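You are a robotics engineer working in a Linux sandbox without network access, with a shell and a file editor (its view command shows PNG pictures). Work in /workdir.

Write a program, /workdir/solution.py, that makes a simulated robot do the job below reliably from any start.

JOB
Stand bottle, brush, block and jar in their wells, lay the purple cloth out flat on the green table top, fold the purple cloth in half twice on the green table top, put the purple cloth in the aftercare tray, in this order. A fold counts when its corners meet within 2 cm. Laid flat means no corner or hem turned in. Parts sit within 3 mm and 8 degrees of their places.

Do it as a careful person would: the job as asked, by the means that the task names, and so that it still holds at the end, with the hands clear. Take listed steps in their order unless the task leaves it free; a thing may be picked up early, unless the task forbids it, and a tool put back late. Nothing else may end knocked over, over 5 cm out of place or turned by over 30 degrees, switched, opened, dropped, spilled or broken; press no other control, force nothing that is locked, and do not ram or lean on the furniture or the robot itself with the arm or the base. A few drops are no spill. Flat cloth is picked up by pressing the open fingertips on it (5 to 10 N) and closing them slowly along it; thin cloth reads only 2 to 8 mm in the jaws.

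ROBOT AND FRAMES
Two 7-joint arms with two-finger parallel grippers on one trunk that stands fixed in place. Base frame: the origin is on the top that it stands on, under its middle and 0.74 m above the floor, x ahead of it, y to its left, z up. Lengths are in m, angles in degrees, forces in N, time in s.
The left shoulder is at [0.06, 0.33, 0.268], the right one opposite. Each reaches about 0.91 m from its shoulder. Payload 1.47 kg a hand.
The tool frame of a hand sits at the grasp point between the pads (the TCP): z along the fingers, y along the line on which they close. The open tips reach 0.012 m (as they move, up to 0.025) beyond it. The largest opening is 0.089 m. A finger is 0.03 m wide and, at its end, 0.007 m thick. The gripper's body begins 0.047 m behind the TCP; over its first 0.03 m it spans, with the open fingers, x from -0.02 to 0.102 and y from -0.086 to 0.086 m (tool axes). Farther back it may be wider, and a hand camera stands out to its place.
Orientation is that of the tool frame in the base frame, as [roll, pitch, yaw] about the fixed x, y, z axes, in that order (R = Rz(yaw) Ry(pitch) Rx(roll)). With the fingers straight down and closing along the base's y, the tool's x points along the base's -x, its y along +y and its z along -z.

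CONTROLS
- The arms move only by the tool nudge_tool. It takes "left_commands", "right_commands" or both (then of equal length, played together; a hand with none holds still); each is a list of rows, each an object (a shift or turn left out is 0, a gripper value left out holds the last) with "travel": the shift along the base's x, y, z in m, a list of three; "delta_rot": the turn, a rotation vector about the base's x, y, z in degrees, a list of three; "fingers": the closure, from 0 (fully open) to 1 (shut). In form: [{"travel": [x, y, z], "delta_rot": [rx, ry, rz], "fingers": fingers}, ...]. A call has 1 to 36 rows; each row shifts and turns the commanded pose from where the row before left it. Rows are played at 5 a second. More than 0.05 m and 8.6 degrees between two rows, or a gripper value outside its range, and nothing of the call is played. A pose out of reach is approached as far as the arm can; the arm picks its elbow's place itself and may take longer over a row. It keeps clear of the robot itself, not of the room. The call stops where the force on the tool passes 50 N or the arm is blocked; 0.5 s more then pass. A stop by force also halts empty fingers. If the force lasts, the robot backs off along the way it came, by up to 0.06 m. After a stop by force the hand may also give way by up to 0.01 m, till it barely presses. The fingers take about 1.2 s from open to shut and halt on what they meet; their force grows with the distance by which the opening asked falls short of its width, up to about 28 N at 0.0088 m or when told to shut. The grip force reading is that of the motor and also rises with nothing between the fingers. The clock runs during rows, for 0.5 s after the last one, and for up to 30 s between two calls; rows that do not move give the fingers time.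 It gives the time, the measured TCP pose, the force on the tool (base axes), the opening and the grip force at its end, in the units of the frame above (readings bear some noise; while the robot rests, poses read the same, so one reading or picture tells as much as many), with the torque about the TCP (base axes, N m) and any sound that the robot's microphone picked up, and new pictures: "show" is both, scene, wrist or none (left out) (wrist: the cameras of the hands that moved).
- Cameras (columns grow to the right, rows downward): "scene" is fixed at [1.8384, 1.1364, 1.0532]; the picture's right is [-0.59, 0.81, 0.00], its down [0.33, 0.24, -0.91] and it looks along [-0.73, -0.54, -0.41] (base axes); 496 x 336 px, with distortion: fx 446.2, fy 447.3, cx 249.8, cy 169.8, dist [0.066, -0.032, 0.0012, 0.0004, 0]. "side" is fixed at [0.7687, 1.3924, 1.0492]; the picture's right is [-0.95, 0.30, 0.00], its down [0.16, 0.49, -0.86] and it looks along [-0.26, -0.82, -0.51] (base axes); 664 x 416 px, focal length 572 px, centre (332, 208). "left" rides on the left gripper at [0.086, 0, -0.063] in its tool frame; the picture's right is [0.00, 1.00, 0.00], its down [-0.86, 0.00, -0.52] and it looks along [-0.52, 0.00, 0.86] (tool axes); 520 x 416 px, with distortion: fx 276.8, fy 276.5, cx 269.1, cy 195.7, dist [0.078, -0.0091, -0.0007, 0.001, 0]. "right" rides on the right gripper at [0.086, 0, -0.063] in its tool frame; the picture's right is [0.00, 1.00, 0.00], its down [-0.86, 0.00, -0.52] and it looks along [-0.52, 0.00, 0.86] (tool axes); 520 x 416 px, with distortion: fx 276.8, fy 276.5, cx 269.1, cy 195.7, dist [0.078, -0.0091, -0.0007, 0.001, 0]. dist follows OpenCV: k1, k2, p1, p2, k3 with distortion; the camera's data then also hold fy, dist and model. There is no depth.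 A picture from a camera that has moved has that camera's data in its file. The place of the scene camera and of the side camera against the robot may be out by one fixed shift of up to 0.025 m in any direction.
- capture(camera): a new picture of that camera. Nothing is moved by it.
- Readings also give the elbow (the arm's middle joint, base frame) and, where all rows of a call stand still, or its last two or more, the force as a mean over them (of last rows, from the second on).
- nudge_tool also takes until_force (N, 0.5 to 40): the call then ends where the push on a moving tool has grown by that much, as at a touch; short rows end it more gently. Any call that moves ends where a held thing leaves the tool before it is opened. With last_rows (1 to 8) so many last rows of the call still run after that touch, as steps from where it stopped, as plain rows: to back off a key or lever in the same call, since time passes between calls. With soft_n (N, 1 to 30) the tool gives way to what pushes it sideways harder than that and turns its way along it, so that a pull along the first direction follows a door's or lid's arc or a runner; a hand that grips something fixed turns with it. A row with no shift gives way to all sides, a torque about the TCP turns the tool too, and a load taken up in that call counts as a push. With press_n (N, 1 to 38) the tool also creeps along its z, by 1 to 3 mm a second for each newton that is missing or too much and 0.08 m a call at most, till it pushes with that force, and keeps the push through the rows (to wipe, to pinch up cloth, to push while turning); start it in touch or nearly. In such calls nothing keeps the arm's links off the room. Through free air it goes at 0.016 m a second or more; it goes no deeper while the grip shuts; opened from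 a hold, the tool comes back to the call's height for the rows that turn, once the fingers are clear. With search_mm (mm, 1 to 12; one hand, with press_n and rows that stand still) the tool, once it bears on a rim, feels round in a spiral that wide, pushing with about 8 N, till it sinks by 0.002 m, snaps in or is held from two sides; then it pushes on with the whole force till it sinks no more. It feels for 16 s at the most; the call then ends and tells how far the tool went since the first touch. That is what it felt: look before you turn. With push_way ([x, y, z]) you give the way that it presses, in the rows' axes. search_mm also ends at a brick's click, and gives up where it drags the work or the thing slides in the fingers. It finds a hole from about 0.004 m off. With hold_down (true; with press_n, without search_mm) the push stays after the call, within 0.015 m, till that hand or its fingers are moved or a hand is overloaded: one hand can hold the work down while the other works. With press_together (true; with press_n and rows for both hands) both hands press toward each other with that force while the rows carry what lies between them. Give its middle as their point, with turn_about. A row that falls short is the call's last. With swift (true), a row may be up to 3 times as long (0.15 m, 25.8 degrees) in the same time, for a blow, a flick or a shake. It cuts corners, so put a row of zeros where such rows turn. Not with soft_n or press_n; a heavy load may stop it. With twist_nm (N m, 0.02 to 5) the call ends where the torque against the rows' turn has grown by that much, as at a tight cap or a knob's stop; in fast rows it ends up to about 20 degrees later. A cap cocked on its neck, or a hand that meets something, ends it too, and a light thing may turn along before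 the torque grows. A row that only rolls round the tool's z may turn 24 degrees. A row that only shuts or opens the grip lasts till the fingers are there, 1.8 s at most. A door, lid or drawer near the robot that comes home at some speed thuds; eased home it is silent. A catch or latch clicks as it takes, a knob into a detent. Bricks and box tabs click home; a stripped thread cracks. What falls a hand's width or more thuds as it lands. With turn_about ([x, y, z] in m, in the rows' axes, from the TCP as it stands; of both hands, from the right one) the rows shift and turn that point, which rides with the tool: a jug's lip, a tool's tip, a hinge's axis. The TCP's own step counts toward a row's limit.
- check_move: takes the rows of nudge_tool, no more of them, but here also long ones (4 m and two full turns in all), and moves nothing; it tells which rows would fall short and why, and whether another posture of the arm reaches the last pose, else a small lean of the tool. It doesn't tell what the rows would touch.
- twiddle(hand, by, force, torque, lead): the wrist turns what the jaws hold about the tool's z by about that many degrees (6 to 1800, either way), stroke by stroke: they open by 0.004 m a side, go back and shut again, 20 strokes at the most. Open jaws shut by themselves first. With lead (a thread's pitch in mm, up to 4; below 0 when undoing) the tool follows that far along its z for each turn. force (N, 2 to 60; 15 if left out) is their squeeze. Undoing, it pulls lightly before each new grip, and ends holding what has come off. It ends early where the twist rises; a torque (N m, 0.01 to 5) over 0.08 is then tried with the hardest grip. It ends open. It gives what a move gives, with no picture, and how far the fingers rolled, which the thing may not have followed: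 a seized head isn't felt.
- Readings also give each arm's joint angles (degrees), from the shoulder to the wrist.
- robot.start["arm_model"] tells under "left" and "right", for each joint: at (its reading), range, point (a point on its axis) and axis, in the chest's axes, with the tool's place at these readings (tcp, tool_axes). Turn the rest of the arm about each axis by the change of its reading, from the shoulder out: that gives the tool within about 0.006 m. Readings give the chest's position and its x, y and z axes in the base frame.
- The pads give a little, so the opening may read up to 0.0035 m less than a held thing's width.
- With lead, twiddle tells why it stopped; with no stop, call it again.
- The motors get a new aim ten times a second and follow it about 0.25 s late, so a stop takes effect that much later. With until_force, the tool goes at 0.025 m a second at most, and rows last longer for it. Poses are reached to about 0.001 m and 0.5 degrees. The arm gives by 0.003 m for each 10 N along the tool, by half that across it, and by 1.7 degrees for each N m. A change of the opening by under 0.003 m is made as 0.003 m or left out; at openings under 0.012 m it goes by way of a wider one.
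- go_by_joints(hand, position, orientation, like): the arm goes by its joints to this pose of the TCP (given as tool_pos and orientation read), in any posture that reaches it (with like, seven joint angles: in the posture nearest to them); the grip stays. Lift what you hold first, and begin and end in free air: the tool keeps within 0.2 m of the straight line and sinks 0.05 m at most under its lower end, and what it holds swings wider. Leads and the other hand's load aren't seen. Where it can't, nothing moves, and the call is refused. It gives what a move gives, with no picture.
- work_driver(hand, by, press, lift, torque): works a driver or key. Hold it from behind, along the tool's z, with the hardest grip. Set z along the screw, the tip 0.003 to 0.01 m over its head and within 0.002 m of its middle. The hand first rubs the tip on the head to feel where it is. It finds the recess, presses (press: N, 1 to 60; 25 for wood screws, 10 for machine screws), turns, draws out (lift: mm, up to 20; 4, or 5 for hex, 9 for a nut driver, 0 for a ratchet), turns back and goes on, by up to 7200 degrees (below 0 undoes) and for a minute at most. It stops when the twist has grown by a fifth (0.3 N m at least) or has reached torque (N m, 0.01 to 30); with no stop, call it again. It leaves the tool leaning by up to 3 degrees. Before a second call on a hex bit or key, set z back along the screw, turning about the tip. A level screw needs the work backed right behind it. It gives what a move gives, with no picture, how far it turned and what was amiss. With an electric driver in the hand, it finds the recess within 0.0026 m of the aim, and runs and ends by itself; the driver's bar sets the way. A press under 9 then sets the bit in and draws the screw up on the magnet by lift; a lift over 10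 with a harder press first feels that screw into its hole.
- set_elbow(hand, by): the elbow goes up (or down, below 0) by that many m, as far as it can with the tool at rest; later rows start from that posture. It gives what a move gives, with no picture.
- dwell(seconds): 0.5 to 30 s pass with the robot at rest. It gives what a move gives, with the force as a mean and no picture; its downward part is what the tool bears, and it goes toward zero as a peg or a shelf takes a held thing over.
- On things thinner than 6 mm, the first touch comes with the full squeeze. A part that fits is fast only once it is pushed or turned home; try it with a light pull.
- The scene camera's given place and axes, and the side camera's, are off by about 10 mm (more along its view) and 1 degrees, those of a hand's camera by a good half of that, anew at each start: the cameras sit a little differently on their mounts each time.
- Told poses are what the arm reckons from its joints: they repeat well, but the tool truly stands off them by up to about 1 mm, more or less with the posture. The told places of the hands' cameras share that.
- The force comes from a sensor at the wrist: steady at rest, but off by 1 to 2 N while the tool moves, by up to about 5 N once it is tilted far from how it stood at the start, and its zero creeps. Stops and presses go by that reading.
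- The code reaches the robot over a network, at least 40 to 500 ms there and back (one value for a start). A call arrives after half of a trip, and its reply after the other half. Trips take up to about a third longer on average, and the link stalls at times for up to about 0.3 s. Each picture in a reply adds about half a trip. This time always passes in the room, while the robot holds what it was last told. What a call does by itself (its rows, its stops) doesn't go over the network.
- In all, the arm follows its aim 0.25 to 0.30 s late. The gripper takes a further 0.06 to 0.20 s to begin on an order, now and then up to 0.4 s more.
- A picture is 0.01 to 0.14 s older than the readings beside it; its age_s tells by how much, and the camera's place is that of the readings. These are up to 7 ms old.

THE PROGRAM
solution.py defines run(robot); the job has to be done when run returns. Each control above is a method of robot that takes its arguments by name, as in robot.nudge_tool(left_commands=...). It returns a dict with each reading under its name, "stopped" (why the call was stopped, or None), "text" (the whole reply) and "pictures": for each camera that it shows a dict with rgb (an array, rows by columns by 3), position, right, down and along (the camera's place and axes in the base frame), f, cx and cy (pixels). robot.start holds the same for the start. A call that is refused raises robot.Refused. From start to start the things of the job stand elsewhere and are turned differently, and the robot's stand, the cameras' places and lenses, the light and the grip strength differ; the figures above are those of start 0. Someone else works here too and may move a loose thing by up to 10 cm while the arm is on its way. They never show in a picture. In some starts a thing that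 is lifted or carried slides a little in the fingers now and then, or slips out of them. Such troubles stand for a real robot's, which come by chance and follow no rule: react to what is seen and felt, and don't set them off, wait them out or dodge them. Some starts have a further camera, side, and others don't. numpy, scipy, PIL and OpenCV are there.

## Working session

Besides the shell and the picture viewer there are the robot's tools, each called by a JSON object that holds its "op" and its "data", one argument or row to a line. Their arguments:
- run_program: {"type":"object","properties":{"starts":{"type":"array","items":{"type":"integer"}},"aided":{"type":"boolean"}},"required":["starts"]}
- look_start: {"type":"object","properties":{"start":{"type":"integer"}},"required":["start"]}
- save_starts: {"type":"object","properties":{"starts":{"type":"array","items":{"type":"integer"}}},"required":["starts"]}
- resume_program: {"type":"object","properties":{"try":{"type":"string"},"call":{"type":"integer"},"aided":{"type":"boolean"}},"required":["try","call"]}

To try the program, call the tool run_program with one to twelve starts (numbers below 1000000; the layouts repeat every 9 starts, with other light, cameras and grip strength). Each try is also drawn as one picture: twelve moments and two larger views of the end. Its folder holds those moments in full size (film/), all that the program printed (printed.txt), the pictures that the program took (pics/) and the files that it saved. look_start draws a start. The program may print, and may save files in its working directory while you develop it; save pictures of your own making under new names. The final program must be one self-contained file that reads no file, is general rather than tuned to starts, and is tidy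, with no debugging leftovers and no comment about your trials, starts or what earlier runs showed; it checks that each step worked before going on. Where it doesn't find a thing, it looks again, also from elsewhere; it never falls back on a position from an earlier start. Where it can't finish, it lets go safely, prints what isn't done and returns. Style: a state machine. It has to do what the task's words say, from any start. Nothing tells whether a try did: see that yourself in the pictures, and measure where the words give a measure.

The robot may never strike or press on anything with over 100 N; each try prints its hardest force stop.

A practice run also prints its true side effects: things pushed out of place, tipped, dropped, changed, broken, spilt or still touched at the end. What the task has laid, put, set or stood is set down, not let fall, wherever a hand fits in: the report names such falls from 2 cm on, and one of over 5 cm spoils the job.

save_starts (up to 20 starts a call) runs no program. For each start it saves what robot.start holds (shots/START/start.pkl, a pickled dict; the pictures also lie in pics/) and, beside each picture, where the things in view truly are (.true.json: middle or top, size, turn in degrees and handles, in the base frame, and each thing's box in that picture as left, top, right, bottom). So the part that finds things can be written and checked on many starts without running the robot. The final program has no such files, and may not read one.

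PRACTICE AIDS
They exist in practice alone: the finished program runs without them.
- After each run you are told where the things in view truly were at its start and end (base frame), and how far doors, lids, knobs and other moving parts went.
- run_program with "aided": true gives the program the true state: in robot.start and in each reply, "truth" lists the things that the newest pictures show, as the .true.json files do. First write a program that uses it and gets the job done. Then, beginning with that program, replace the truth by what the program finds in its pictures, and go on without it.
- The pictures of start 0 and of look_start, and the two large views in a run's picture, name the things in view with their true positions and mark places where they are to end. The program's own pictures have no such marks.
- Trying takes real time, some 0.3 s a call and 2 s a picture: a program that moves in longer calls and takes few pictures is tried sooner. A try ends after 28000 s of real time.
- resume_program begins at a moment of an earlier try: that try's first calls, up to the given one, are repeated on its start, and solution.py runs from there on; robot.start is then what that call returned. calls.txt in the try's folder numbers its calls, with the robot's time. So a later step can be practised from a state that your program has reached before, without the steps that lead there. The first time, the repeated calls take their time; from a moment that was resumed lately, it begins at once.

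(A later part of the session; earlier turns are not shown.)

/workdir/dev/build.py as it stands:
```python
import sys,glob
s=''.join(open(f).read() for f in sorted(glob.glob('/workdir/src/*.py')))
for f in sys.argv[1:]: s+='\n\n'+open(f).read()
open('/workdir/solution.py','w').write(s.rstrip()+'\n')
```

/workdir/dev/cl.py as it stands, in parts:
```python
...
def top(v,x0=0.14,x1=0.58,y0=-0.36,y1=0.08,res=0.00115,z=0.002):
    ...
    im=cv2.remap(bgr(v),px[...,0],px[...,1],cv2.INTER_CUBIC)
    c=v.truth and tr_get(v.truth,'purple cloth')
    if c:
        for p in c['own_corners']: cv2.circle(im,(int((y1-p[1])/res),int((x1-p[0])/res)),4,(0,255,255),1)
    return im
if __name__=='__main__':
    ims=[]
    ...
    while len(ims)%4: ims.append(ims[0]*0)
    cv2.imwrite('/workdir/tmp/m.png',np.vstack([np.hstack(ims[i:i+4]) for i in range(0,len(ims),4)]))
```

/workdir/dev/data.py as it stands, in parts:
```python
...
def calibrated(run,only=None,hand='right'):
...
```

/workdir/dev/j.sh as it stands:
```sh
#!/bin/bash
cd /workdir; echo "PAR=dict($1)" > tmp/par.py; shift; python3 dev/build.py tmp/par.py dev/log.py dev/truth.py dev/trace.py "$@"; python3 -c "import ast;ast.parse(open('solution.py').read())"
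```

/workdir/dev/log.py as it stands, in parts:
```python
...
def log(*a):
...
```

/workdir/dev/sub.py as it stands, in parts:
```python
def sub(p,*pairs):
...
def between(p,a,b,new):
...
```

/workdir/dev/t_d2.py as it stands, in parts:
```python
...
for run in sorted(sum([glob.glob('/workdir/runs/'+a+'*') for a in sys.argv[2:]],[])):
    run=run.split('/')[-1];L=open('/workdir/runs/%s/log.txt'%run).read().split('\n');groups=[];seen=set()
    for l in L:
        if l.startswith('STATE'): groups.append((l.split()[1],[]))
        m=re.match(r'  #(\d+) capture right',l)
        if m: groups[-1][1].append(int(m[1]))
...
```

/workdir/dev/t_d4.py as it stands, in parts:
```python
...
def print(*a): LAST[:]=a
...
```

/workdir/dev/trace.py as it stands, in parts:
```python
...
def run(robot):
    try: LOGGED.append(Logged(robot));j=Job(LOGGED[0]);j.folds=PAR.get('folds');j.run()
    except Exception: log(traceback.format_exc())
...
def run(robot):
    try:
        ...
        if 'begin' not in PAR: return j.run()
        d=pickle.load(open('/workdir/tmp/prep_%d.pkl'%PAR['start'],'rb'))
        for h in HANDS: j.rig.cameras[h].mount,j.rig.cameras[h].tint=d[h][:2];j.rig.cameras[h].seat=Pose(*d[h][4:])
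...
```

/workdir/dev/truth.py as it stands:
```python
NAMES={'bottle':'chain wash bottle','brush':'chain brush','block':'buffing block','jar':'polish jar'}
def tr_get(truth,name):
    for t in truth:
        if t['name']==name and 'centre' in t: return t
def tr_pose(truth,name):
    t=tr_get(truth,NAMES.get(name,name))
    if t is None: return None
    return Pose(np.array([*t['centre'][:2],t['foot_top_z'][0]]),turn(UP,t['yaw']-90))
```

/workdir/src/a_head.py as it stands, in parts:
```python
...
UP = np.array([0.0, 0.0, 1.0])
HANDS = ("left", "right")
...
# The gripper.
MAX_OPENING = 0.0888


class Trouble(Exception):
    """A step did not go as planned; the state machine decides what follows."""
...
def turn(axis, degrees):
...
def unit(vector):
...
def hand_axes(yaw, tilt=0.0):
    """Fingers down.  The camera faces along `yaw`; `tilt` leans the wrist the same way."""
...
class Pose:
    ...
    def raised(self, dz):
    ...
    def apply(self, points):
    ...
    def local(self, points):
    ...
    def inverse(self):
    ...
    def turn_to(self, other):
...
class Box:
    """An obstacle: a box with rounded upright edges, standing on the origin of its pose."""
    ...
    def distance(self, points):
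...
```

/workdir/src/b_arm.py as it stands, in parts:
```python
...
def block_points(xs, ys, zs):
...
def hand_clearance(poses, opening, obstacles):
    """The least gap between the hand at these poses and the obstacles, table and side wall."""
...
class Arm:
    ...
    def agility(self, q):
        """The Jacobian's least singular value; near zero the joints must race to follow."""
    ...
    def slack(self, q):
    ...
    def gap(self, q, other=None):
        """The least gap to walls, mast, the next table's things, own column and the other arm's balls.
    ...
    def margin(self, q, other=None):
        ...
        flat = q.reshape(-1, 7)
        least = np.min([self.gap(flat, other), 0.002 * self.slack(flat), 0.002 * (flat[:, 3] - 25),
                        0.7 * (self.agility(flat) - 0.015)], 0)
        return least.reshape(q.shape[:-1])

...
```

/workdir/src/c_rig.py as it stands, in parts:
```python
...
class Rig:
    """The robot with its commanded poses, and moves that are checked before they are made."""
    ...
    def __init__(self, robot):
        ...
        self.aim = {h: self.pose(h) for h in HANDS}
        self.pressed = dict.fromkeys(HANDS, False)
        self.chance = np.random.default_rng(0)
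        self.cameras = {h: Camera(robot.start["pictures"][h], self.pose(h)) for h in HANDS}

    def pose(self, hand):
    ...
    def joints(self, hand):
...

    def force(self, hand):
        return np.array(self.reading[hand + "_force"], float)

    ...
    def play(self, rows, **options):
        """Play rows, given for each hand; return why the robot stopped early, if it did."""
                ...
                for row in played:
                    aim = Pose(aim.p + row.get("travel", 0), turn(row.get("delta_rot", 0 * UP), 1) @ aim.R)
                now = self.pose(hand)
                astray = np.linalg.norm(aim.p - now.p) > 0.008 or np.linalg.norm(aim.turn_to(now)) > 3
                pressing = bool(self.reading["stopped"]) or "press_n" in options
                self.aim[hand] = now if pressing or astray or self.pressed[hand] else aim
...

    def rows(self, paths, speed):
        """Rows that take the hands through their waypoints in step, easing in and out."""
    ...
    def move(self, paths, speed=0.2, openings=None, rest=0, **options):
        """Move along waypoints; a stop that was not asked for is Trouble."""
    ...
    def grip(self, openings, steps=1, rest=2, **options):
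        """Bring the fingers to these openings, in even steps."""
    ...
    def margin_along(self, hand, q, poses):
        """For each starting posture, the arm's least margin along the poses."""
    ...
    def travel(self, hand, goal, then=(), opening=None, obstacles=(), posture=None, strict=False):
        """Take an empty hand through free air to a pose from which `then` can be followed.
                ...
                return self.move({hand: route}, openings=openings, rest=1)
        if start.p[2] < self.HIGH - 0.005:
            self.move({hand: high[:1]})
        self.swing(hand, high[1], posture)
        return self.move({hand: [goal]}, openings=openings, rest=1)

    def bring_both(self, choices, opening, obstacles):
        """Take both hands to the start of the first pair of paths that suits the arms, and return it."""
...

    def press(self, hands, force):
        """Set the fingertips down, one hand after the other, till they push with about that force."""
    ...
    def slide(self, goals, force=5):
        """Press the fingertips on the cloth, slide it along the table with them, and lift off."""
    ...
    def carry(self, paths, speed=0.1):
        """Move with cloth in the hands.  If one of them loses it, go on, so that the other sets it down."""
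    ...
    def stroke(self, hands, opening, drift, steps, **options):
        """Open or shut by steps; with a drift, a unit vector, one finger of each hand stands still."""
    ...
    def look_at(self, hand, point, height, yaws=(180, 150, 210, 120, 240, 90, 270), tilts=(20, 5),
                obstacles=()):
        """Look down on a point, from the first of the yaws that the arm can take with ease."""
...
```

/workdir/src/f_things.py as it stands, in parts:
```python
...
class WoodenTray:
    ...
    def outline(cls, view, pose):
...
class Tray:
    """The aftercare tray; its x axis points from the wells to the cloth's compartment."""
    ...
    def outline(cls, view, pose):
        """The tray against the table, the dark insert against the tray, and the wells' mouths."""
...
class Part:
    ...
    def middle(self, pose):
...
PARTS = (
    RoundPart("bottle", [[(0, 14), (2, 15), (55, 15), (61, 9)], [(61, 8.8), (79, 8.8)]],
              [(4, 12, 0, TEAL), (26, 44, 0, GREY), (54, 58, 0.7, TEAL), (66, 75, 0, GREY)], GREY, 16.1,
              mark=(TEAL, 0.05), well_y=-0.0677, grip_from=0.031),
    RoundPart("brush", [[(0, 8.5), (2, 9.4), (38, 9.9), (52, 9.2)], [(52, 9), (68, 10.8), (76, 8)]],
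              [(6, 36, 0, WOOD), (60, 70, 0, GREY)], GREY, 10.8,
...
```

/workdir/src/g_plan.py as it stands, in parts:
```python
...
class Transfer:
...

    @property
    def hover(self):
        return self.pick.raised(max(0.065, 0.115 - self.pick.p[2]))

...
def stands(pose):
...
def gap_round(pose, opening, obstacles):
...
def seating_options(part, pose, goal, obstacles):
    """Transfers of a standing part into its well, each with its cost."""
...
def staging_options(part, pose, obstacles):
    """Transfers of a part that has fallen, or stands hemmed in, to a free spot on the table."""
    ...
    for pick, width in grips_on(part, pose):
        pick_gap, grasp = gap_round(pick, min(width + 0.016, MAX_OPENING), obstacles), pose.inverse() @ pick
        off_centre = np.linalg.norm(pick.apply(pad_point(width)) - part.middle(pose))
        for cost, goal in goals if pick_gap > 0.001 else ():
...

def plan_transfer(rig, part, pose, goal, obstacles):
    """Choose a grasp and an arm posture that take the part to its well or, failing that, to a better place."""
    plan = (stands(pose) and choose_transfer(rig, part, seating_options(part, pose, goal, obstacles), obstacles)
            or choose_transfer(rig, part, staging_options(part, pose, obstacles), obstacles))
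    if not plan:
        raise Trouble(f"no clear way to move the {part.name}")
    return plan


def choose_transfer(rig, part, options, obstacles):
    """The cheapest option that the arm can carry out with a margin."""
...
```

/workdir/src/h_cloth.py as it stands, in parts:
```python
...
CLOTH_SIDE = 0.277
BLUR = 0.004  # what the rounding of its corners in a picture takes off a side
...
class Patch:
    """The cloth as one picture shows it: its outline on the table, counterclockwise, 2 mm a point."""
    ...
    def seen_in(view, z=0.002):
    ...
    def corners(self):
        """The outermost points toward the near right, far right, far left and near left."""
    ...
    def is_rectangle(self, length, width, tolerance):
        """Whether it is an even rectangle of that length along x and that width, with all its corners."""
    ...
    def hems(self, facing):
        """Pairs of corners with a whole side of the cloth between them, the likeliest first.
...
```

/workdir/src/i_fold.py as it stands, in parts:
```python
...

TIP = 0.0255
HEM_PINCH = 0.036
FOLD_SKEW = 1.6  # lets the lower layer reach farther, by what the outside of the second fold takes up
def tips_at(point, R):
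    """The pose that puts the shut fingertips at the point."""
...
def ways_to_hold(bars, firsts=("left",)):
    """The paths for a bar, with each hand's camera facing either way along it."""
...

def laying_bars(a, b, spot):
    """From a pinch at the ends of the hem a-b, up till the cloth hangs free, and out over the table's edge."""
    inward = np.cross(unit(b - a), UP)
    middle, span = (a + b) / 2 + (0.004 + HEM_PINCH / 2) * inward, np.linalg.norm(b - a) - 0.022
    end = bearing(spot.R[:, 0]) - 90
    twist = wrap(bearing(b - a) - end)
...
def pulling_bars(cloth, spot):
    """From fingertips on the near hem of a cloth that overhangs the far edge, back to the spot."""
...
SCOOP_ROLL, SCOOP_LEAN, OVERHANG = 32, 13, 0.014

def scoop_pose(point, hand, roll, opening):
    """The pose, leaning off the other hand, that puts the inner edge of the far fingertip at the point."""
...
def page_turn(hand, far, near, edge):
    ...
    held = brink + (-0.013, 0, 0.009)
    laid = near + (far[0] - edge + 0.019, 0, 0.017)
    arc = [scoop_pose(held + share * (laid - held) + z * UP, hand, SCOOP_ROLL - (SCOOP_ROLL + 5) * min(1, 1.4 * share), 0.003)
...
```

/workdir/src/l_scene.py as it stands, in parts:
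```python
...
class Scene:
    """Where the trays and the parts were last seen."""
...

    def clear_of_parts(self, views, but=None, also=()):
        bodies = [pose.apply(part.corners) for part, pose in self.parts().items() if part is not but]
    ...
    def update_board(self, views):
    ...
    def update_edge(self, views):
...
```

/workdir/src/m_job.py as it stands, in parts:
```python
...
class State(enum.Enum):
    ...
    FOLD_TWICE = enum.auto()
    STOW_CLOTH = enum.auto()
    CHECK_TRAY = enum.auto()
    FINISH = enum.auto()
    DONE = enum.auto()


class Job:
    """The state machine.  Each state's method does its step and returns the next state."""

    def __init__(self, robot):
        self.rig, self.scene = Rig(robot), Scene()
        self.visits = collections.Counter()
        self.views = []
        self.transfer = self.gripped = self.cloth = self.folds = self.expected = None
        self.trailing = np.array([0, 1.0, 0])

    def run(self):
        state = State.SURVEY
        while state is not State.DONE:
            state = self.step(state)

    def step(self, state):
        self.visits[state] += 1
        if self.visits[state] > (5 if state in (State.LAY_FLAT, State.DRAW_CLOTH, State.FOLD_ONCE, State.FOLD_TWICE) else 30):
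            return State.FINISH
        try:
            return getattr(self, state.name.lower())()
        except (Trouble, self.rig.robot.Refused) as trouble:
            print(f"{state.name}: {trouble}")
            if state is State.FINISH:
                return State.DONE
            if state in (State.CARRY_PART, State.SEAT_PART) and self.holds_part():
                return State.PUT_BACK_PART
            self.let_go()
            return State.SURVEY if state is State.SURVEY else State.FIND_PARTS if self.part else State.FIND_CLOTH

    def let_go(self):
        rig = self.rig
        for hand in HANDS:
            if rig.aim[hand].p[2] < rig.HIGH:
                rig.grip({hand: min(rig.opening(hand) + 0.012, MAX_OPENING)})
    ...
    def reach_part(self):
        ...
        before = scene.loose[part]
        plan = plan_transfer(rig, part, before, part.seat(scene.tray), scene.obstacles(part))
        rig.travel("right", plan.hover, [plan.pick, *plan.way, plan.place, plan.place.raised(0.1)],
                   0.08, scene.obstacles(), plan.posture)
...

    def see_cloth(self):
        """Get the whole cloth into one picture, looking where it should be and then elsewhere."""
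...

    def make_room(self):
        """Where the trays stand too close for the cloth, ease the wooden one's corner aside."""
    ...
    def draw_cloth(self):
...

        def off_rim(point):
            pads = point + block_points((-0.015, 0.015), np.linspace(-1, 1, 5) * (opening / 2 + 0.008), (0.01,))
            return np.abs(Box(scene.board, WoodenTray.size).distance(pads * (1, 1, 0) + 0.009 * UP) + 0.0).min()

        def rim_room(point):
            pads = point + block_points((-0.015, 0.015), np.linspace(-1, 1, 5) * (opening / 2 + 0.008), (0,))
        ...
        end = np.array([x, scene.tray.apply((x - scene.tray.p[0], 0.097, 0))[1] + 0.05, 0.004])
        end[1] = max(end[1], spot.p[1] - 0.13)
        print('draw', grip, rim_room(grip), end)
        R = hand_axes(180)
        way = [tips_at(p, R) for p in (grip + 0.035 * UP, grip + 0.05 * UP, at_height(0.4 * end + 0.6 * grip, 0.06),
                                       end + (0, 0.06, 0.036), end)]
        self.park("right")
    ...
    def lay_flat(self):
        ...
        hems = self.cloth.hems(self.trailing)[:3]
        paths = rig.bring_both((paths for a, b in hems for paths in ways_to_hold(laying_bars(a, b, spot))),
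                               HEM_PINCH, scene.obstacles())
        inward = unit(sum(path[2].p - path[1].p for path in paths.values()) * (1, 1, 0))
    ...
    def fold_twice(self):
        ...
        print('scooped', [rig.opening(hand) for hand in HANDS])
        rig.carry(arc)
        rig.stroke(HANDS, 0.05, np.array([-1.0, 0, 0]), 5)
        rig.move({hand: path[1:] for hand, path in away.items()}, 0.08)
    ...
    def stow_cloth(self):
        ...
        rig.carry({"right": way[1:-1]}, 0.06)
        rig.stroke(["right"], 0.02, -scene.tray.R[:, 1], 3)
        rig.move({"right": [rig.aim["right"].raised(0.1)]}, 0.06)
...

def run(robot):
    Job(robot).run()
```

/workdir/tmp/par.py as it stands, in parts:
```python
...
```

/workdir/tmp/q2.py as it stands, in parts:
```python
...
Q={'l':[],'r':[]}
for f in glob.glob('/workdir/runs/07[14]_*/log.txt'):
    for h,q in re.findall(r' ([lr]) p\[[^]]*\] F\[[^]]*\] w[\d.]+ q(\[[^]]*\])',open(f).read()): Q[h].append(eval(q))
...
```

```bash
cd /workdir && cat > dev/t_k1.py <<'EOF'
# the stowed cloth, from above
exec(open('/workdir/dev/cl.py').read().split("if __name__")[0])
ims=[]
for run in sorted(sum([glob.glob('/workdir/runs/'+a+'*') for a in sys.argv[2:]],[])):
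    run=run.split('/')[-1];L=open('/workdir/runs/%s/log.txt'%run).read().split('\n')
    I=[i for i,l in enumerate(L) if l.startswith('STATE '+sys.argv[1])]
    if not I: continue
    ns=[int(l.split()[0][1:]) for l in (L[I[0]:] if sys.argv[1]=='CHECK_TRAY' else L[:I[0]]) if 'capture right' in l]
    V,fit=calibrated(run,only=[ns[-1]]);v=V[ns[-1]];z=0.008 if sys.argv[1]=='CHECK_TRAY' else 0.004
    c=Patch.seen_in(v,z);m=c.middle;C=np.array(tr_get(v.truth,'purple cloth')['own_corners']);sp=np.linalg.norm(C[:,None]-C,axis=-1).max()
    R=turn(UP,c.angle);ext=np.ptp(c.outline@R,axis=0)[:2]
    print(run,'spread %.0f'%(sp*1e3),'ext',(ext*1e3).round(),'sides',(c.sides*1e3).round(),'area %.3f'%(c.area/CLOTH_SIDE**2),'in tray',(fit.pose.local(c.outline).min(0)[:2]*1e3-(32,0)).round(),(fit.pose.local(c.outline).max(0)[:2]*1e3-(32,0)).round())
    im=top(v,m[0]-.11,m[0]+.11,m[1]-.11,m[1]+.11,0.0009,z)[:244,:244].copy();cv2.putText(im,'%s %.0f'%(run[4:],sp*1e3),(3,14),0,0.45,(0,0,0),1);ims.append(im)
while len(ims)%5: ims.append(ims[0]*0)
cv2.imwrite('/workdir/tmp/m.png',np.vstack([np.hstack(ims[i:i+5]) for i in range(0,len(ims),5)]))
EOF
python3 dev/t_k1.py STOW_CLOTH 074 071; python3 dev/t_k1.py CHECK_TRAY 074 071
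```

```text
071_start37 spread 153 ext [142. 140.] sides [133. 128. 130. 133.] area 0.236 in tray [-70. 231.] [ 86. 381.]
071_start38 spread 13 ext [144. 145.] sides [137. 141. 136. 136.] area 0.253 in tray [-122.  210.] [ 26. 365.]
071_start39 spread 14 ext [146. 150.] sides [141. 141. 139. 134.] area 0.259 in tray [-139.  243.] [  9. 391.]
071_start41 spread 12 ext [144. 149.] sides [140. 141. 141. 135.] area 0.257 in tray [-141.  244.] [  4. 392.]
071_start42 spread 14 ext [144. 149.] sides [138. 141. 138. 130.] area 0.261 in tray [-157.  224.] [-10. 370.]
071_start44 spread 17 ext [148. 146.] sides [137. 141. 139. 132.] area 0.257 in tray [-80. 232.] [ 72. 381.]
074_start45 spread 14 ext [146. 150.] sides [141. 139. 141. 135.] area 0.258 in tray [-120.  221.] [ 25. 372.]
074_start48 spread 17 ext [147. 146.] sides [139. 140. 142. 136.] area 0.255 in tray [-150.  248.] [ -1. 392.]
074_start49 spread 15 ext [145. 148.] sides [142. 141. 140. 136.] area 0.254 in tray [-131.  237.] [ 18. 382.]
074_start50 spread 12 ext [141. 150.] sides [133. 142. 135. 142.] area 0.253 in tray [-141.  246.] [ -0. 397.]
074_start51 spread 13 ext [144. 146.] sides [130. 140. 138. 143.] area 0.252 in tray [-152.  218.] [ -7. 369.]
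074_start52 spread 19 ext [152. 146.] sides [143. 140. 144. 135.] area 0.257 in tray [-131.  222.] [ 22. 382.]
074_start53 spread 14 ext [145. 149.] sides [142. 141. 142. 135.] area 0.259 in tray [-92. 236.] [ 56. 383.]
074_start54 spread 11 ext [146. 144.] sides [139. 140. 138. 134.] area 0.250 in tray [-115.  221.] [ 29. 369.]
074_start55 spread 15 ext [144. 151.] sides [134. 142. 134. 145.] area 0.251 in tray [-53. 222.] [ 91. 378.]
071_start37 spread 150 ext [143. 147.] sides [129. 140. 131. 128.] area 0.237 in tray [-71. -77.] [81. 67.]
071_start38 spread 26 ext [145. 149.] sides [108. 140. 133. 147.] area 0.239 in tray [-65. -79.] [81. 70.]
071_start39 spread 14 ext [150. 143.] sides [116. 144. 136. 135.] area 0.242 in tray [-71. -79.] [77. 78.]
071_start41 spread 12 ext [138. 149.] sides [128. 144. 136. 137.] area 0.239 in tray [-72. -77.] [67. 80.]
071_start42 spread 19 ext [126. 145.] sides [126. 136. 110. 136.] area 0.214 in tray [-69. -81.] [58. 64.]
071_start44 spread 23 ext [134. 145.] sides [128. 143. 126. 142.] area 0.239 in tray [-70. -82.] [72. 74.]
074_start45 spread 14 ext [143. 150.] sides [110. 147. 134. 138.] area 0.235 in tray [-71. -76.] [74. 81.]
074_start48 spread 7 ext [144. 149.] sides [116. 145. 136. 138.] area 0.239 in tray [-69. -76.] [74. 74.]
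074_start49 spread 10 ext [143. 149.] sides [124. 142. 138. 142.] area 0.243 in tray [-62. -69.] [86. 76.]
074_start50 spread 8 ext [145. 148.] sides [111. 144. 143. 135.] area 0.233 in tray [-68. -70.] [85. 72.]
074_start51 spread 25 ext [144. 147.] sides [114. 144. 134. 139.] area 0.243 in tray [-70. -75.] [76. 76.]
074_start52 spread 10 ext [132. 149.] sides [128. 143. 128. 141.] area 0.234 in tray [-66. -70.] [71. 76.]
074_start53 spread 12 ext [138. 146.] sides [134. 143. 132. 138.] area 0.243 in tray [-72. -77.] [70. 77.]
074_start54 spread 9 ext [140. 150.] sides [110. 146. 138. 136.] area 0.230 in tray [-65. -76.] [76. 73.]
074_start55 spread 13 ext [145. 150.] sides [128. 140. 143. 130.] area 0.244 in tray [-68. -71.] [85. 72.]
```

View /workdir/tmp/m.png

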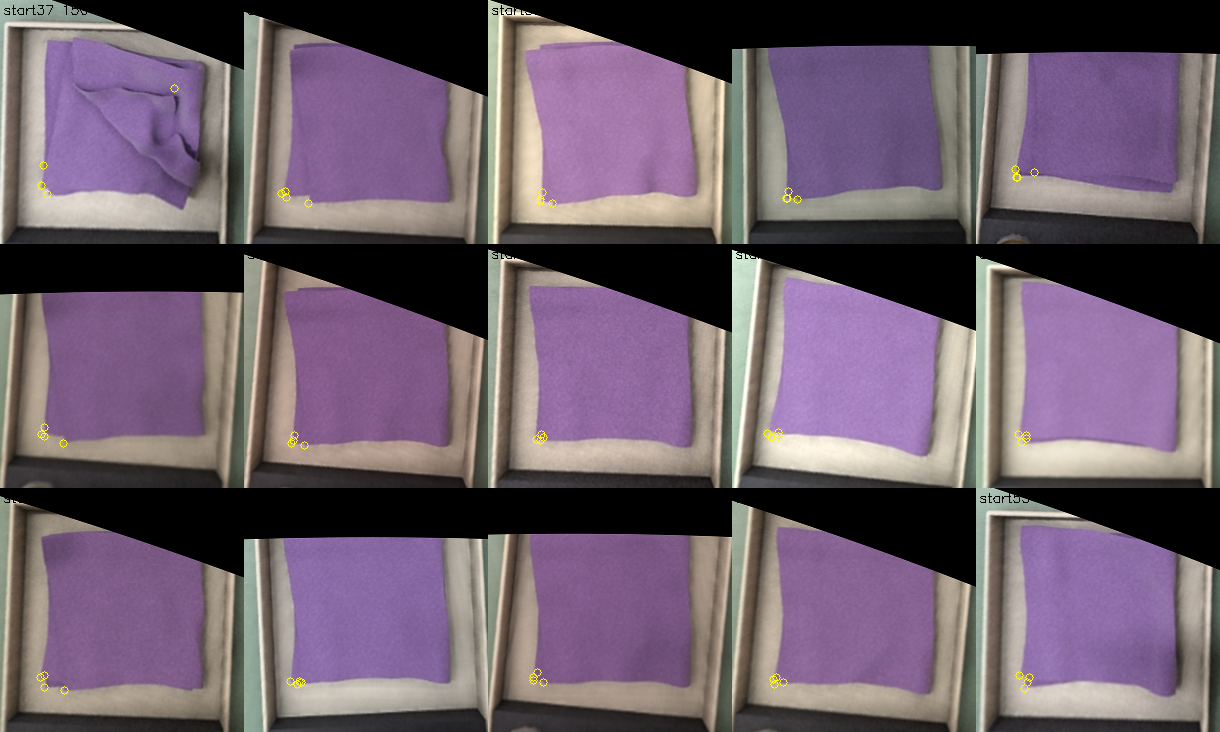

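```bash
cd /workdir && cat > tmp/e.py <<'EOF'
exec(open('/workdir/dev/sub.py').read())
sub('b_arm.py',('''        least = np.min([self.gap(flat, other), 0.002 * self.slack(flat), 0.002 * (flat[:, 3] - 25),
                        0.7 * (self.agility(flat) - 0.015)], 0)''','''        degrees = np.min([self.slack(flat), 90 - np.abs(flat[:, 1]), flat[:, 3] - 25], 0)
        least = np.min([self.gap(flat, other), 0.002 * degrees, 0.7 * (self.agility(flat) - 0.015)], 0)'''))
sub('c_rig.py',
('''        self.pressed = dict.fromkeys(HANDS, False)
''','''        self.pressed = dict.fromkeys(HANDS, False)
        self.asked = dict.fromkeys(HANDS, MAX_OPENING)
'''),
('''    def force(self, hand):''','''    def holds(self, hand):
        return self.opening(hand) > self.asked[hand] + 0.001

    def force(self, hand):'''),
('''@ aim.R)
                now''','''@ aim.R)
                    if "fingers" in row:
                        self.asked[hand] = (1 - row["fingers"]) * MAX_OPENING
                now'''),
('''        if start.p[2] < self.HIGH - 0.005:
            self.move({hand: high[:1]})
''','''        self.rise(hand)
'''),
('''    def bring_both(self''','''    def rise(self, hand):
        """Lift the hand above everything on the table, as far as the arm keeps clear."""
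        start, now = self.aim[hand], self.joints(hand)
        needed = min(0.003, self.margin_along(hand, now, [start, start])[0] - 0.002)
        for height in np.arange(self.HIGH - start.p[2], 0.005, -0.02):
            if self.margin_along(hand, now, [start, start.raised(height)])[0] > needed:
                return self.move({hand: [start.raised(height)]}, 0.12)
        return None

    def let_go(self):
        """Lower what the hands hold till it rests, open them, and lift them clear."""
        holding = [hand for hand in HANDS if self.holds(hand)]
        if holding:
            depth = max(0.0, min(self.aim[hand].p[2] for hand in holding) - TIP)
            self.play(self.rows({hand: [self.aim[hand].raised(-depth)] for hand in holding}, 0.025), until_force=3)
            self.grip({hand: self.opening(hand) + 0.016 for hand in holding}, steps=3)
        for hand in HANDS:
            self.rise(hand)

    def bring_both(self'''))
sub('a_head.py',('MAX_OPENING = 0.0888\n','MAX_OPENING = 0.0888\nTIP = 0.0255\n'))
sub('g_plan.py',
('''        pick_gap, grasp = gap_round(pick, min(width + 0.016, MAX_OPENING), obstacles), pose.inverse() @ pick
''','''        shutting = [hand_clearance([pick], width + play, obstacles) + 0.002 for play in (0.008, 0.001)]
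        pick_gap = min(gap_round(pick, min(width + 0.016, MAX_OPENING), obstacles), *shutting)
        grasp = pose.inverse() @ pick
'''),
('''def plan_transfer(rig, part, pose, goal, obstacles):
    """Choose a grasp and an arm posture that take the part to its well or, failing that, to a better place."""
    plan = (stands(pose) and choose_transfer(rig, part, seating_options(part, pose, goal, obstacles), obstacles)
            or choose_transfer(rig, part, staging_options(part, pose, obstacles), obstacles))
    if not plan:
        raise Trouble(f"no clear way to move the {part.name}")
    return plan
''','''def plan_transfer(rig, part, pose, goal, obstacles, failed):
    """Choose a grasp and an arm posture that take the part to its well or, failing that, to a better place.

    Grasps like the `failed` ones come last.
    """
    def like_failed(pick):
        return sum(np.linalg.norm(pick.p - old.p) < 0.02 and np.linalg.norm(pick.turn_to(old)) < 25 for old in failed)

    seating = seating_options(part, pose, goal, obstacles) if stands(pose) else ()
    for options in (seating, staging_options(part, pose, obstacles)):
        plan = choose_transfer(rig, part, [(cost + 2 * like_failed(o.pick), o) for cost, o in options], obstacles)
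        if plan:
            return plan
    raise Trouble(f"no clear way to move the {part.name}")
'''))
sub('i_fold.py',('TIP = 0.0255\n',''),
('def laying_bars(a, b, spot):','def laying_bars(a, b, inset, spot):'),
("    middle, span = (a + b) / 2 + (0.004 + HEM_PINCH / 2) * inward, np.linalg.norm(b - a) - 0.022\n","    middle, span = (a + b) / 2 + (inset + HEM_PINCH / 2) * inward, np.linalg.norm(b - a) - 0.018 - inset\n"),
("edge + 0.019, 0, 0.017","edge + 0.021, 0, 0.017"))
between('m_job.py','    STOW_CLOTH = enum.auto()','    @property\n    def part','''    STOW_CLOTH = enum.auto()
    CHECK_TRAY = enum.auto()
    SHIFT_CLOTH = enum.auto()
    LET_GO = enum.auto()
    FINISH = enum.auto()
    DONE = enum.auto()


CLOTH_STEPS = ("lay the cloth flat", "fold it once", "fold it a second time", "put it in the aftercare tray")
FLAT, STRIP, PACKET, STOWED = range(1, 5)


class Job:
    """The state machine.  Each state's method does its step and returns the next state."""

    MOST_VISITS = {State.FIND_CLOTH: 50, State.DRAW_CLOTH: 8, State.LAY_FLAT: 8, State.PULL_BACK: 8,
                   State.FOLD_ONCE: 4, State.FOLD_TWICE: 6, State.STOW_CLOTH: 5, State.SHIFT_CLOTH: 5}
    MOST_TROUBLES = 4

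    def __init__(self, robot):
        self.rig, self.scene = Rig(robot), Scene()
        self.visits, self.troubles = collections.Counter(), collections.Counter()
        self.views, self.failed_picks = [], []
        self.transfer = self.gripped = self.cloth = self.expected = self.shift = None
        self.trailing = np.array([0, 1.0, 0])
        self.steps_done = 0

    def run(self):
        state = State.SURVEY
        while state is not State.DONE:
            state = self.step(state)

    def step(self, state):
        self.visits[state] += 1
        if self.visits[state] > self.MOST_VISITS.get(state, 30):
            return State.FINISH
        try:
            return getattr(self, state.name.lower())()
        except (Trouble, self.rig.robot.Refused) as trouble:
            print(f"{state.name}: {trouble}")
            return self.after_trouble(state)

    def after_trouble(self, state):
        self.troubles[state, self.part] += 1
        if state is State.FINISH:
            return State.DONE
        if state is State.GRIP_PART:
            self.failed_picks.append(self.transfer.pick)
        if state in (State.CARRY_PART, State.SEAT_PART) and self.holds_part():
            return State.PUT_BACK_PART
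        return State.FINISH if self.troubles[state, self.part] > self.MOST_TROUBLES else State.LET_GO

    def let_go(self):
        """Free the hands, then look afresh at what is to be done."""
        self.rig.let_go()
        if not (self.scene.tray and self.scene.board):
            return State.SURVEY
        return State.FIND_PARTS if self.part else State.FIND_CLOTH

    def finish(self):
        """Say what, if anything, is not done, and leave the hands empty and clear."""
        undone = [f"stand the {part.name} in its well" for part in PARTS if part not in self.scene.seated]
        undone += CLOTH_STEPS[self.steps_done:]
        print("Not done: " + ", ".join(undone) + "." if undone else "The job is done.")
        self.rig.let_go()
        return State.DONE

''')
sub('m_job.py',
("scene.obstacles(part))\n","scene.obstacles(part), self.failed_picks)\n"))
between('m_job.py','    def see_cloth(self):','    def make_room(self):','''    def see_cloth(self, z=0.002):
        """Get the whole cloth into one picture, looking where it should be and then elsewhere."""
        rig, scene = self.rig, self.scene
        places = [scene.board.p if self.expected is None else self.expected, (0.36, -0.13), (0.34, 0.2), (0.33, -0.3)]
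        for attempt in range(7):
            if not places:
                break
            place = places.pop(0)
            hand, other = HANDS if place[1] > 0.05 else HANDS[::-1]
            self.park(other)
            view = rig.look_at(hand, (np.clip(place[0], 0.3, 0.42), place[1]), 0.39 + 0.01 * attempt,
                               obstacles=scene.obstacles())
            self.cloth = Patch.seen_in(view, z)
            if self.cloth and self.cloth.whole:
                self.expected = self.cloth.middle
                return view
            if self.cloth:
                places.insert(0, self.cloth.middle)
        raise Trouble("the cloth is not to be seen")

    def find_cloth(self):
        """See how the cloth lies, and so what is to be done with it next."""
        scene = self.scene
        view = self.see_cloth()
        cloth, half = self.cloth, CLOTH_SIDE / 2
        scene.update_edge([view])
        scene.update_board([view])
        overhang = cloth.corners[1:3, 0] - scene.edge
        print('cloth', cloth.corners[:, :2].round(4).tolist(), cloth.sides, round(cloth.area / CLOTH_SIDE ** 2, 3), overhang)
        if self.steps_done >= PACKET and scene.in_compartment(cloth.middle[None], 0.0):
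            return State.CHECK_TRAY
        if cloth.is_rectangle(CLOTH_SIDE, CLOTH_SIDE, 0.008) and cloth.middle[1] < 0.05:
            self.steps_done = FLAT
            return State.FOLD_ONCE
        if self.steps_done in (FLAT, STRIP) and cloth.is_rectangle(CLOTH_SIDE, half, 0.014):
            self.steps_done = STRIP
            self.shift = strip_shift(cloth, scene.edge)
            return State.SHIFT_CLOTH if self.shift else State.FOLD_TWICE
        if self.steps_done in (STRIP, PACKET) and cloth.is_rectangle(half, half, 0.016):
            self.steps_done = PACKET
            return State.STOW_CLOTH
        self.steps_done = 0
        if cloth.middle[1] > 0.05:
            return State.MAKE_ROOM
        if cloth.outline[:, 0].max() > scene.edge - 0.004 and pulling_bars(cloth, cloth.near_side):
            return State.PULL_BACK
        return State.LAY_FLAT if cloth.hems(self.trailing) else State.DRAW_CLOTH

''')
sub('m_job.py',
('''        def off_rim(point):
            pads = point + block_points((-0.015, 0.015), np.linspace(-1, 1, 5) * (opening / 2 + 0.008), (0.01,))
            return np.abs(Box(scene.board, WoodenTray.size).distance(pads * (1, 1, 0) + 0.009 * UP) + 0.0).min()

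''',''),
('''        end[1] = max(end[1], spot.p[1] - 0.13)
''','''        farthest = np.array([x, max(end[1] - 0.022, spot.p[1] - 0.13), 0.008])
        end[1] = max(end[1], farthest[1])
'''),
("end + (0, 0.06, 0.036), end)]","farthest + (0, 0.06, 0.032), farthest, end)]"),
('''        paths = rig.bring_both((paths for a, b in hems for paths in ways_to_hold(laying_bars(a, b, spot))),
                               HEM_PINCH, scene.obstacles())''','''        paths = rig.bring_both((paths for (a, b), inset in itertools.product(hems, (0.004, 0.015))
                                for paths in ways_to_hold(laying_bars(a, b, inset, spot))), HEM_PINCH, scene.obstacles())'''),
('''        rig.carry(arc)
''','''        if not all(0.001 < rig.opening(hand) < 0.006 for hand in HANDS):
            rig.stroke(HANDS, MAX_OPENING, np.array([1.0, 0, 0]), 6)
            raise Trouble("the fingers have not caught the strip's end")
        rig.carry(arc)
'''))
between('m_job.py','''        rig.stroke(["right"], 0.02, -scene''','def run(robot)','''        if PAR.get('pin'):
            rig.press(["right"], 4)
            rig.stroke(["right"], 0.028, -scene.tray.R[:, 1], 5, press_n=4, push_way=[0, 0, -1])
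        else:
            rig.stroke(["right"], 0.02, -scene.tray.R[:, 1], 3)
        rig.move({"right": [rig.aim["right"].raised(0.1)]}, 0.06)
        self.expected = scene.tray.apply((Tray.compartment_x, 0, 0))
        return State.CHECK_TRAY

    def check_tray(self):
        """See that the folded cloth lies within its compartment, and the parts still in their wells."""
        scene = self.scene
        scene.update_wells([self.see_tray()])
        self.see_cloth(Tray.floor + 0.004)
        cloth, half = self.cloth, CLOTH_SIDE / 2
        print('cloth', cloth.corners[:, :2].round(4).tolist(), cloth.sides, round(cloth.area / CLOTH_SIDE ** 2, 3))
        if not scene.in_compartment(cloth.middle[None], 0.0):
            return State.FIND_CLOTH
        if not cloth.is_rectangle(half, half, 0.025):
            self.steps_done = 0
            return State.FIND_CLOTH
        if not scene.in_compartment(cloth.outline, 0.004):
            goal = scene.tray.apply((Tray.compartment_x, 0, 0))
            lead = 0.02 * unit(goal - cloth.middle)
            self.shift = [Pose(point + lead, scene.tray.R) for point in (cloth.middle, goal)]
            return State.SHIFT_CLOTH
        self.steps_done = STOWED
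        return State.FIND_PARTS if self.part else State.FINISH

    def shift_cloth(self):
        """Press spread fingertips on the folded cloth, and slide it to where it is wanted."""
        rig, obstacles, opening = self.rig, self.scene.obstacles(), 0.07
        ways = [[tips_at(pose.p + z * UP, pose.R @ hand_axes(yaw)) for pose, z in zip(np.repeat(self.shift, (2, 1)), (0.06, 0.02, 0.005))]
                for yaw in (180, 0, 270, 90)]
        way = max(ways, key=lambda way: min(hand_clearance(way, opening, obstacles), 0.01))
        self.park("left")
        rig.travel("right", way[0], way[1:], opening, obstacles)
        rig.move({"right": way[1:2]}, 0.05, rest=1)
        rig.slide({"right": way[2]})
        return State.FIND_CLOTH


''')
sub('l_scene.py',('''    def clear_of_parts(self''','''    def in_compartment(self, points, play):
        return np.abs(self.tray.local(points)[:, :2] - (Tray.compartment_x, 0)).max() < 0.092 + play

    def clear_of_parts(self'''))
sub('i_fold.py',('''def scoop_pose(''','''def strip_shift(strip, edge):
    """Where to press on the strip, and where to slide that place, if its end does not overhang as it should."""
    overhangs = strip.corners[1:3, 0] - edge
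    if np.abs(overhangs - OVERHANG).max() < 0.011:
        return None
    near, length = strip.near_side, CLOTH_SIDE - BLUR
    goal = Pose(np.array([edge + OVERHANG - length, strip.middle[1], 0]), np.eye(3))
    along = Pose(np.array([length - 0.06 if goal.p[0] > near.p[0] else 0.04, 0, 0]), np.eye(3))
    return near @ along, goal @ along


def scoop_pose('''))
EOF
python3 tmp/e.py && sed -i "s/j.folds=PAR.get('folds')/j.steps_done=PAR.get('folds',-1)+1/" dev/trace.py && grep -n "STATE STOW" runs/074_start51/log.txt runs/071_start38/log.txt runs/071_start44/log.txt runs/074_start48/log.txt runs/074_start45/log.txt; python3 dev/prep.py 074_start51 074_start48 074_start45 074_start46 074_start47 074_start52 074_start53; ls tmp/prep*
```

```text
runs/074_start51/log.txt:298:STATE STOW_CLOTH 410.4 n 185
runs/071_start38/log.txt:302:STATE STOW_CLOTH 396.6 n 186
runs/071_start44/log.txt:276:STATE STOW_CLOTH 377.1 n 173
runs/074_start48/log.txt:286:STATE STOW_CLOTH 390.1 n 172
runs/074_start45/log.txt:296:STATE STOW_CLOTH 398.0 n 183
tmp/prep_19.pkl
tmp/prep_21.pkl
tmp/prep_26.pkl
tmp/prep_27.pkl
tmp/prep_28.pkl
tmp/prep_29.pkl
tmp/prep_32.pkl
tmp/prep_34.pkl
tmp/prep_36.pkl
tmp/prep_37.pkl
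tmp/prep_38.pkl
tmp/prep_39.pkl
tmp/prep_40.pkl
tmp/prep_41.pkl
tmp/prep_42.pkl
tmp/prep_43.pkl
tmp/prep_44.pkl
tmp/prep_45.pkl
tmp/prep_46.pkl
tmp/prep_47.pkl
tmp/prep_48.pkl
tmp/prep_51.pkl
tmp/prep_52.pkl
tmp/prep_53.pkl
```

```bash
cd /workdir && sed -i "s#'/workdir/tmp/prep_%d.pkl'%PAR\['start'\]#'/workdir/tmp/prep_%s.pkl'%__import__('re').search(r'start(\\\\d+)',__import__('os').getcwd())[1]#" dev/trace.py && grep -n prep_ dev/trace.py && dev/j.sh "begin='FIND_CLOTH',folds=2,at=(0.36,-0.09,0),pin=1"
```

```text
46:        d=pickle.load(open('/workdir/tmp/prep_%s.pkl'%__import__('re').search(r'start(\d+)',__import__('os').getcwd())[1],'rb'))
```

{"op": "resume_program", "data": {
  "try": "074_start51",
  "call": 185,
  "aided": true
}}

```text
start 51: the program ran to its end; ended at 460 s after 27 calls; force stops 0; side effects: none; picture: runs/076_start51/film.png
truly, at the start (base frame, m): aftercare tray middle [0.378, -0.397, 0.014], turned 88.0 degrees; chain wash bottle middle [0.306, -0.148, 0.04], turned 52.0 degrees; chain brush middle [0.245, -0.127, 0.038], turned 65.0 degrees; buffing block middle [0.349, -0.235, 0.03], turned 117.0 degrees; polish jar middle [0.416, -0.135, 0.021], turned 98.0 degrees; purple cloth middle [0.341, 0.235, 0.011], its own corners [[0.455, 0.157, 0.001], [0.467, 0.328, 0.003], [0.196, 0.299, 0.001], [0.208, 0.145, 0.006]], 61% lying open; green table top top [0.185, -0.073, 0.0], turned -90.0 degrees; aftercare tray top [0.41, -0.398, 0.004], turned -92.0 degrees; wooden tray middle [0.277, 0.115, 0.009], turned 70.0 degrees
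truly, at the end (base frame, m): aftercare tray middle [0.379, -0.399, 0.014], turned 87.0 degrees; chain wash bottle middle [0.284, -0.462, 0.044], turned 52.0 degrees; chain brush middle [0.286, -0.42, 0.042], turned 45.0 degrees; buffing block middle [0.288, -0.383, 0.034], turned 86.0 degrees; polish jar middle [0.29, -0.333, 0.025], turned 97.0 degrees; purple cloth middle [0.41, -0.407, 0.008], its own corners [[0.339, -0.34, 0.008], [0.349, -0.335, 0.01], [0.337, -0.36, 0.01], [0.35, -0.339, 0.005]], 26% lying open; green table top top [0.185, -0.073, 0.0], turned -90.0 degrees; aftercare tray top [0.411, -0.4, 0.004], turned -93.0 degrees; wooden tray middle [0.281, 0.148, 0.009], turned 78.0 degrees; battery pack middle [0.27, 0.468, 0.025], turned 90.0 degrees; red lead middle [0.385, 0.538, 0.003]; yellow lead middle [0.465, 0.538, 0.003]; lens stand middle [0.269, 0.57, 0.055], turned 90.0 degrees
```

```bash
cd /workdir; cat runs/076_start51/log.txt | sed 's/ q\[[^]]*\]//g' | cut -c1-200; python3 dev/t_k1.py CHECK_TRAY 076 2>&1 | tail -1
```

```text
STATE FIND_CLOTH 410.5 n 0
  #1 413s nudge  r p[0.3945, -0.089, 0.3186] F[-0.5, 0.0, 0.2] w0.0888  
  #2 capture right FIND_CLOTH
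> edge 0.0 0 0.544
> cloth [[0.2757, -0.1668], [0.405, -0.1785], [0.4164, -0.038], [0.2763, -0.0246]] [0.1298 0.141  0.1408 0.1422] 0.254 [-0.139  -0.1276]
> TRUE cloth [[275, -169, 3], [268, -158, 5], [279, -164, 7], [273, -158, 1]] dist [13, 8, 11, 13, 6, 10] {'lies_open': 0.26}
STATE STOW_CLOTH 412.6 n 2
  #3 416s go_by  r p[0.4099, -0.1078, 0.17] F[-0.6, -0.1, 0.2] w0.0888  
  #4 418s nudge  r p[0.4089, -0.1086, 0.0554] F[-0.3, -0.1, 0.1] w0.0317  
  #5 420s nudge {'until_force': 4.8999999999999995} r p[0.4091, -0.1091, 0.0266] F[0.0, 0.2, 1.0] w0.0317 STOP stopped in row 9 (right hand): the force on the tool changed by as much as was asked 
  #6 421s nudge {'press_n': 7, 'push_way': [0, 0, -1]} r p[0.4098, -0.1092, 0.0262] F[-0.6, -2.1, 7.2] w0.0319  
  #7 424s nudge {'press_n': 7, 'push_way': [0, 0, -1]} r p[0.3949, -0.1063, 0.0273] F[1.4, -0.2, 7.4] w0.0101  
  #8 425s nudge  r p[0.393, -0.1072, 0.0298] F[0.1, 0.0, 0.8] w0.0091  
> pinched [0.0091]
  #9 433s nudge  r p[0.4155, -0.4283, 0.0617] F[-0.4, 0.2, 0.0] w0.0041  
  #10 435s nudge  r p[0.4151, -0.452, 0.0413] F[-0.7, 1.8, 5.1] w0.0036  
  #11 436s nudge {'until_force': 2.8} r p[0.4163, -0.453, 0.0416] F[-0.1, -0.1, 4.7] w0.0036 STOP stopped in row 3 (right hand): the force on the tool changed by as much as was asked 
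  #12 438s nudge {'press_n': 4, 'push_way': [0, 0, -1]} r p[0.4154, -0.4525, 0.0419] F[0.1, 0.1, 4.4] w0.0036  
  #13 439s nudge {'press_n': 4, 'push_way': [0, 0, -1]} r p[0.415, -0.4526, 0.0421] F[-0.1, 0.4, 3.5] w0.0036  
  #14 440s nudge {'press_n': 4, 'push_way': [0, 0, -1]} r p[0.4157, -0.4525, 0.0418] F[-0.1, -0.2, 4.4] w0.0036  
  #15 442s nudge {'press_n': 4, 'push_way': [0, 0, -1]} r p[0.4159, -0.4526, 0.0417] F[-0.1, -0.1, 4.6] w0.0036  
  #16 443s nudge {'press_n': 4, 'push_way': [0, 0, -1]} r p[0.415, -0.4523, 0.0423] F[0.1, 0.1, 3.7] w0.0031  
  #17 444s nudge {'press_n': 4, 'push_way': [0, 0, -1]} r p[0.415, -0.4523, 0.0423] F[-0.1, -0.1, 3.8] w0.0031  
  #18 445s nudge {'press_n': 4, 'push_way': [0, 0, -1]} r p[0.415, -0.4523, 0.0423] F[0.0, -0.1, 3.8] w0.0031  
  #19 446s nudge {'press_n': 4, 'push_way': [0, 0, -1]} r p[0.415, -0.4523, 0.0423] F[0.0, -0.2, 3.9] w0.0031  
  #20 448s nudge {'press_n': 4, 'push_way': [0, 0, -1]} r p[0.4143, -0.4645, 0.0352] F[-0.4, 0.2, 0.6] w0.0276  
  #21 451s nudge  r p[0.4144, -0.465, 0.1361] F[-0.5, 0.1, 0.0] w0.0276  
STATE CHECK_TRAY 451.2 n 21
  #22 457s nudge  r p[0.3682, -0.4059, 0.2353] F[-0.3, 0.0, 0.1] w0.0888  
  #23 capture right CHECK_TRAY
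> sits bottle 0.93 0.78 [0.0024 0.0004 0.002 ]
> sits brush 0.91 0.89 [ 0.0003 -0.0005 -0.0001]
> sits block 0.76 0.69 [ 0.0002 -0.0005  0.0006]
> sits jar 0.65 0.95 [ 0.0002  0.0007 -0.0006]
  #24 459s nudge  r p[0.4456, -0.3974, 0.3186] F[-0.5, -0.1, 0.4] w0.0888  
  #25 capture right CHECK_TRAY
> cloth [[0.3442, -0.4818], [0.4794, -0.4744], [0.4689, -0.3381], [0.3412, -0.3414]] [0.1355 0.1367 0.1278 0.1405] 0.255
> TRUE cloth [[339, -340, 8], [349, -335, 10], [337, -360, 10], [350, -339, 5]] dist [11, 20, 11, 28, 6, 25] {'lies_open': 0.26}
STATE FINISH 459.3 n 25
> The job is done.
IndexError: list index out of range
```

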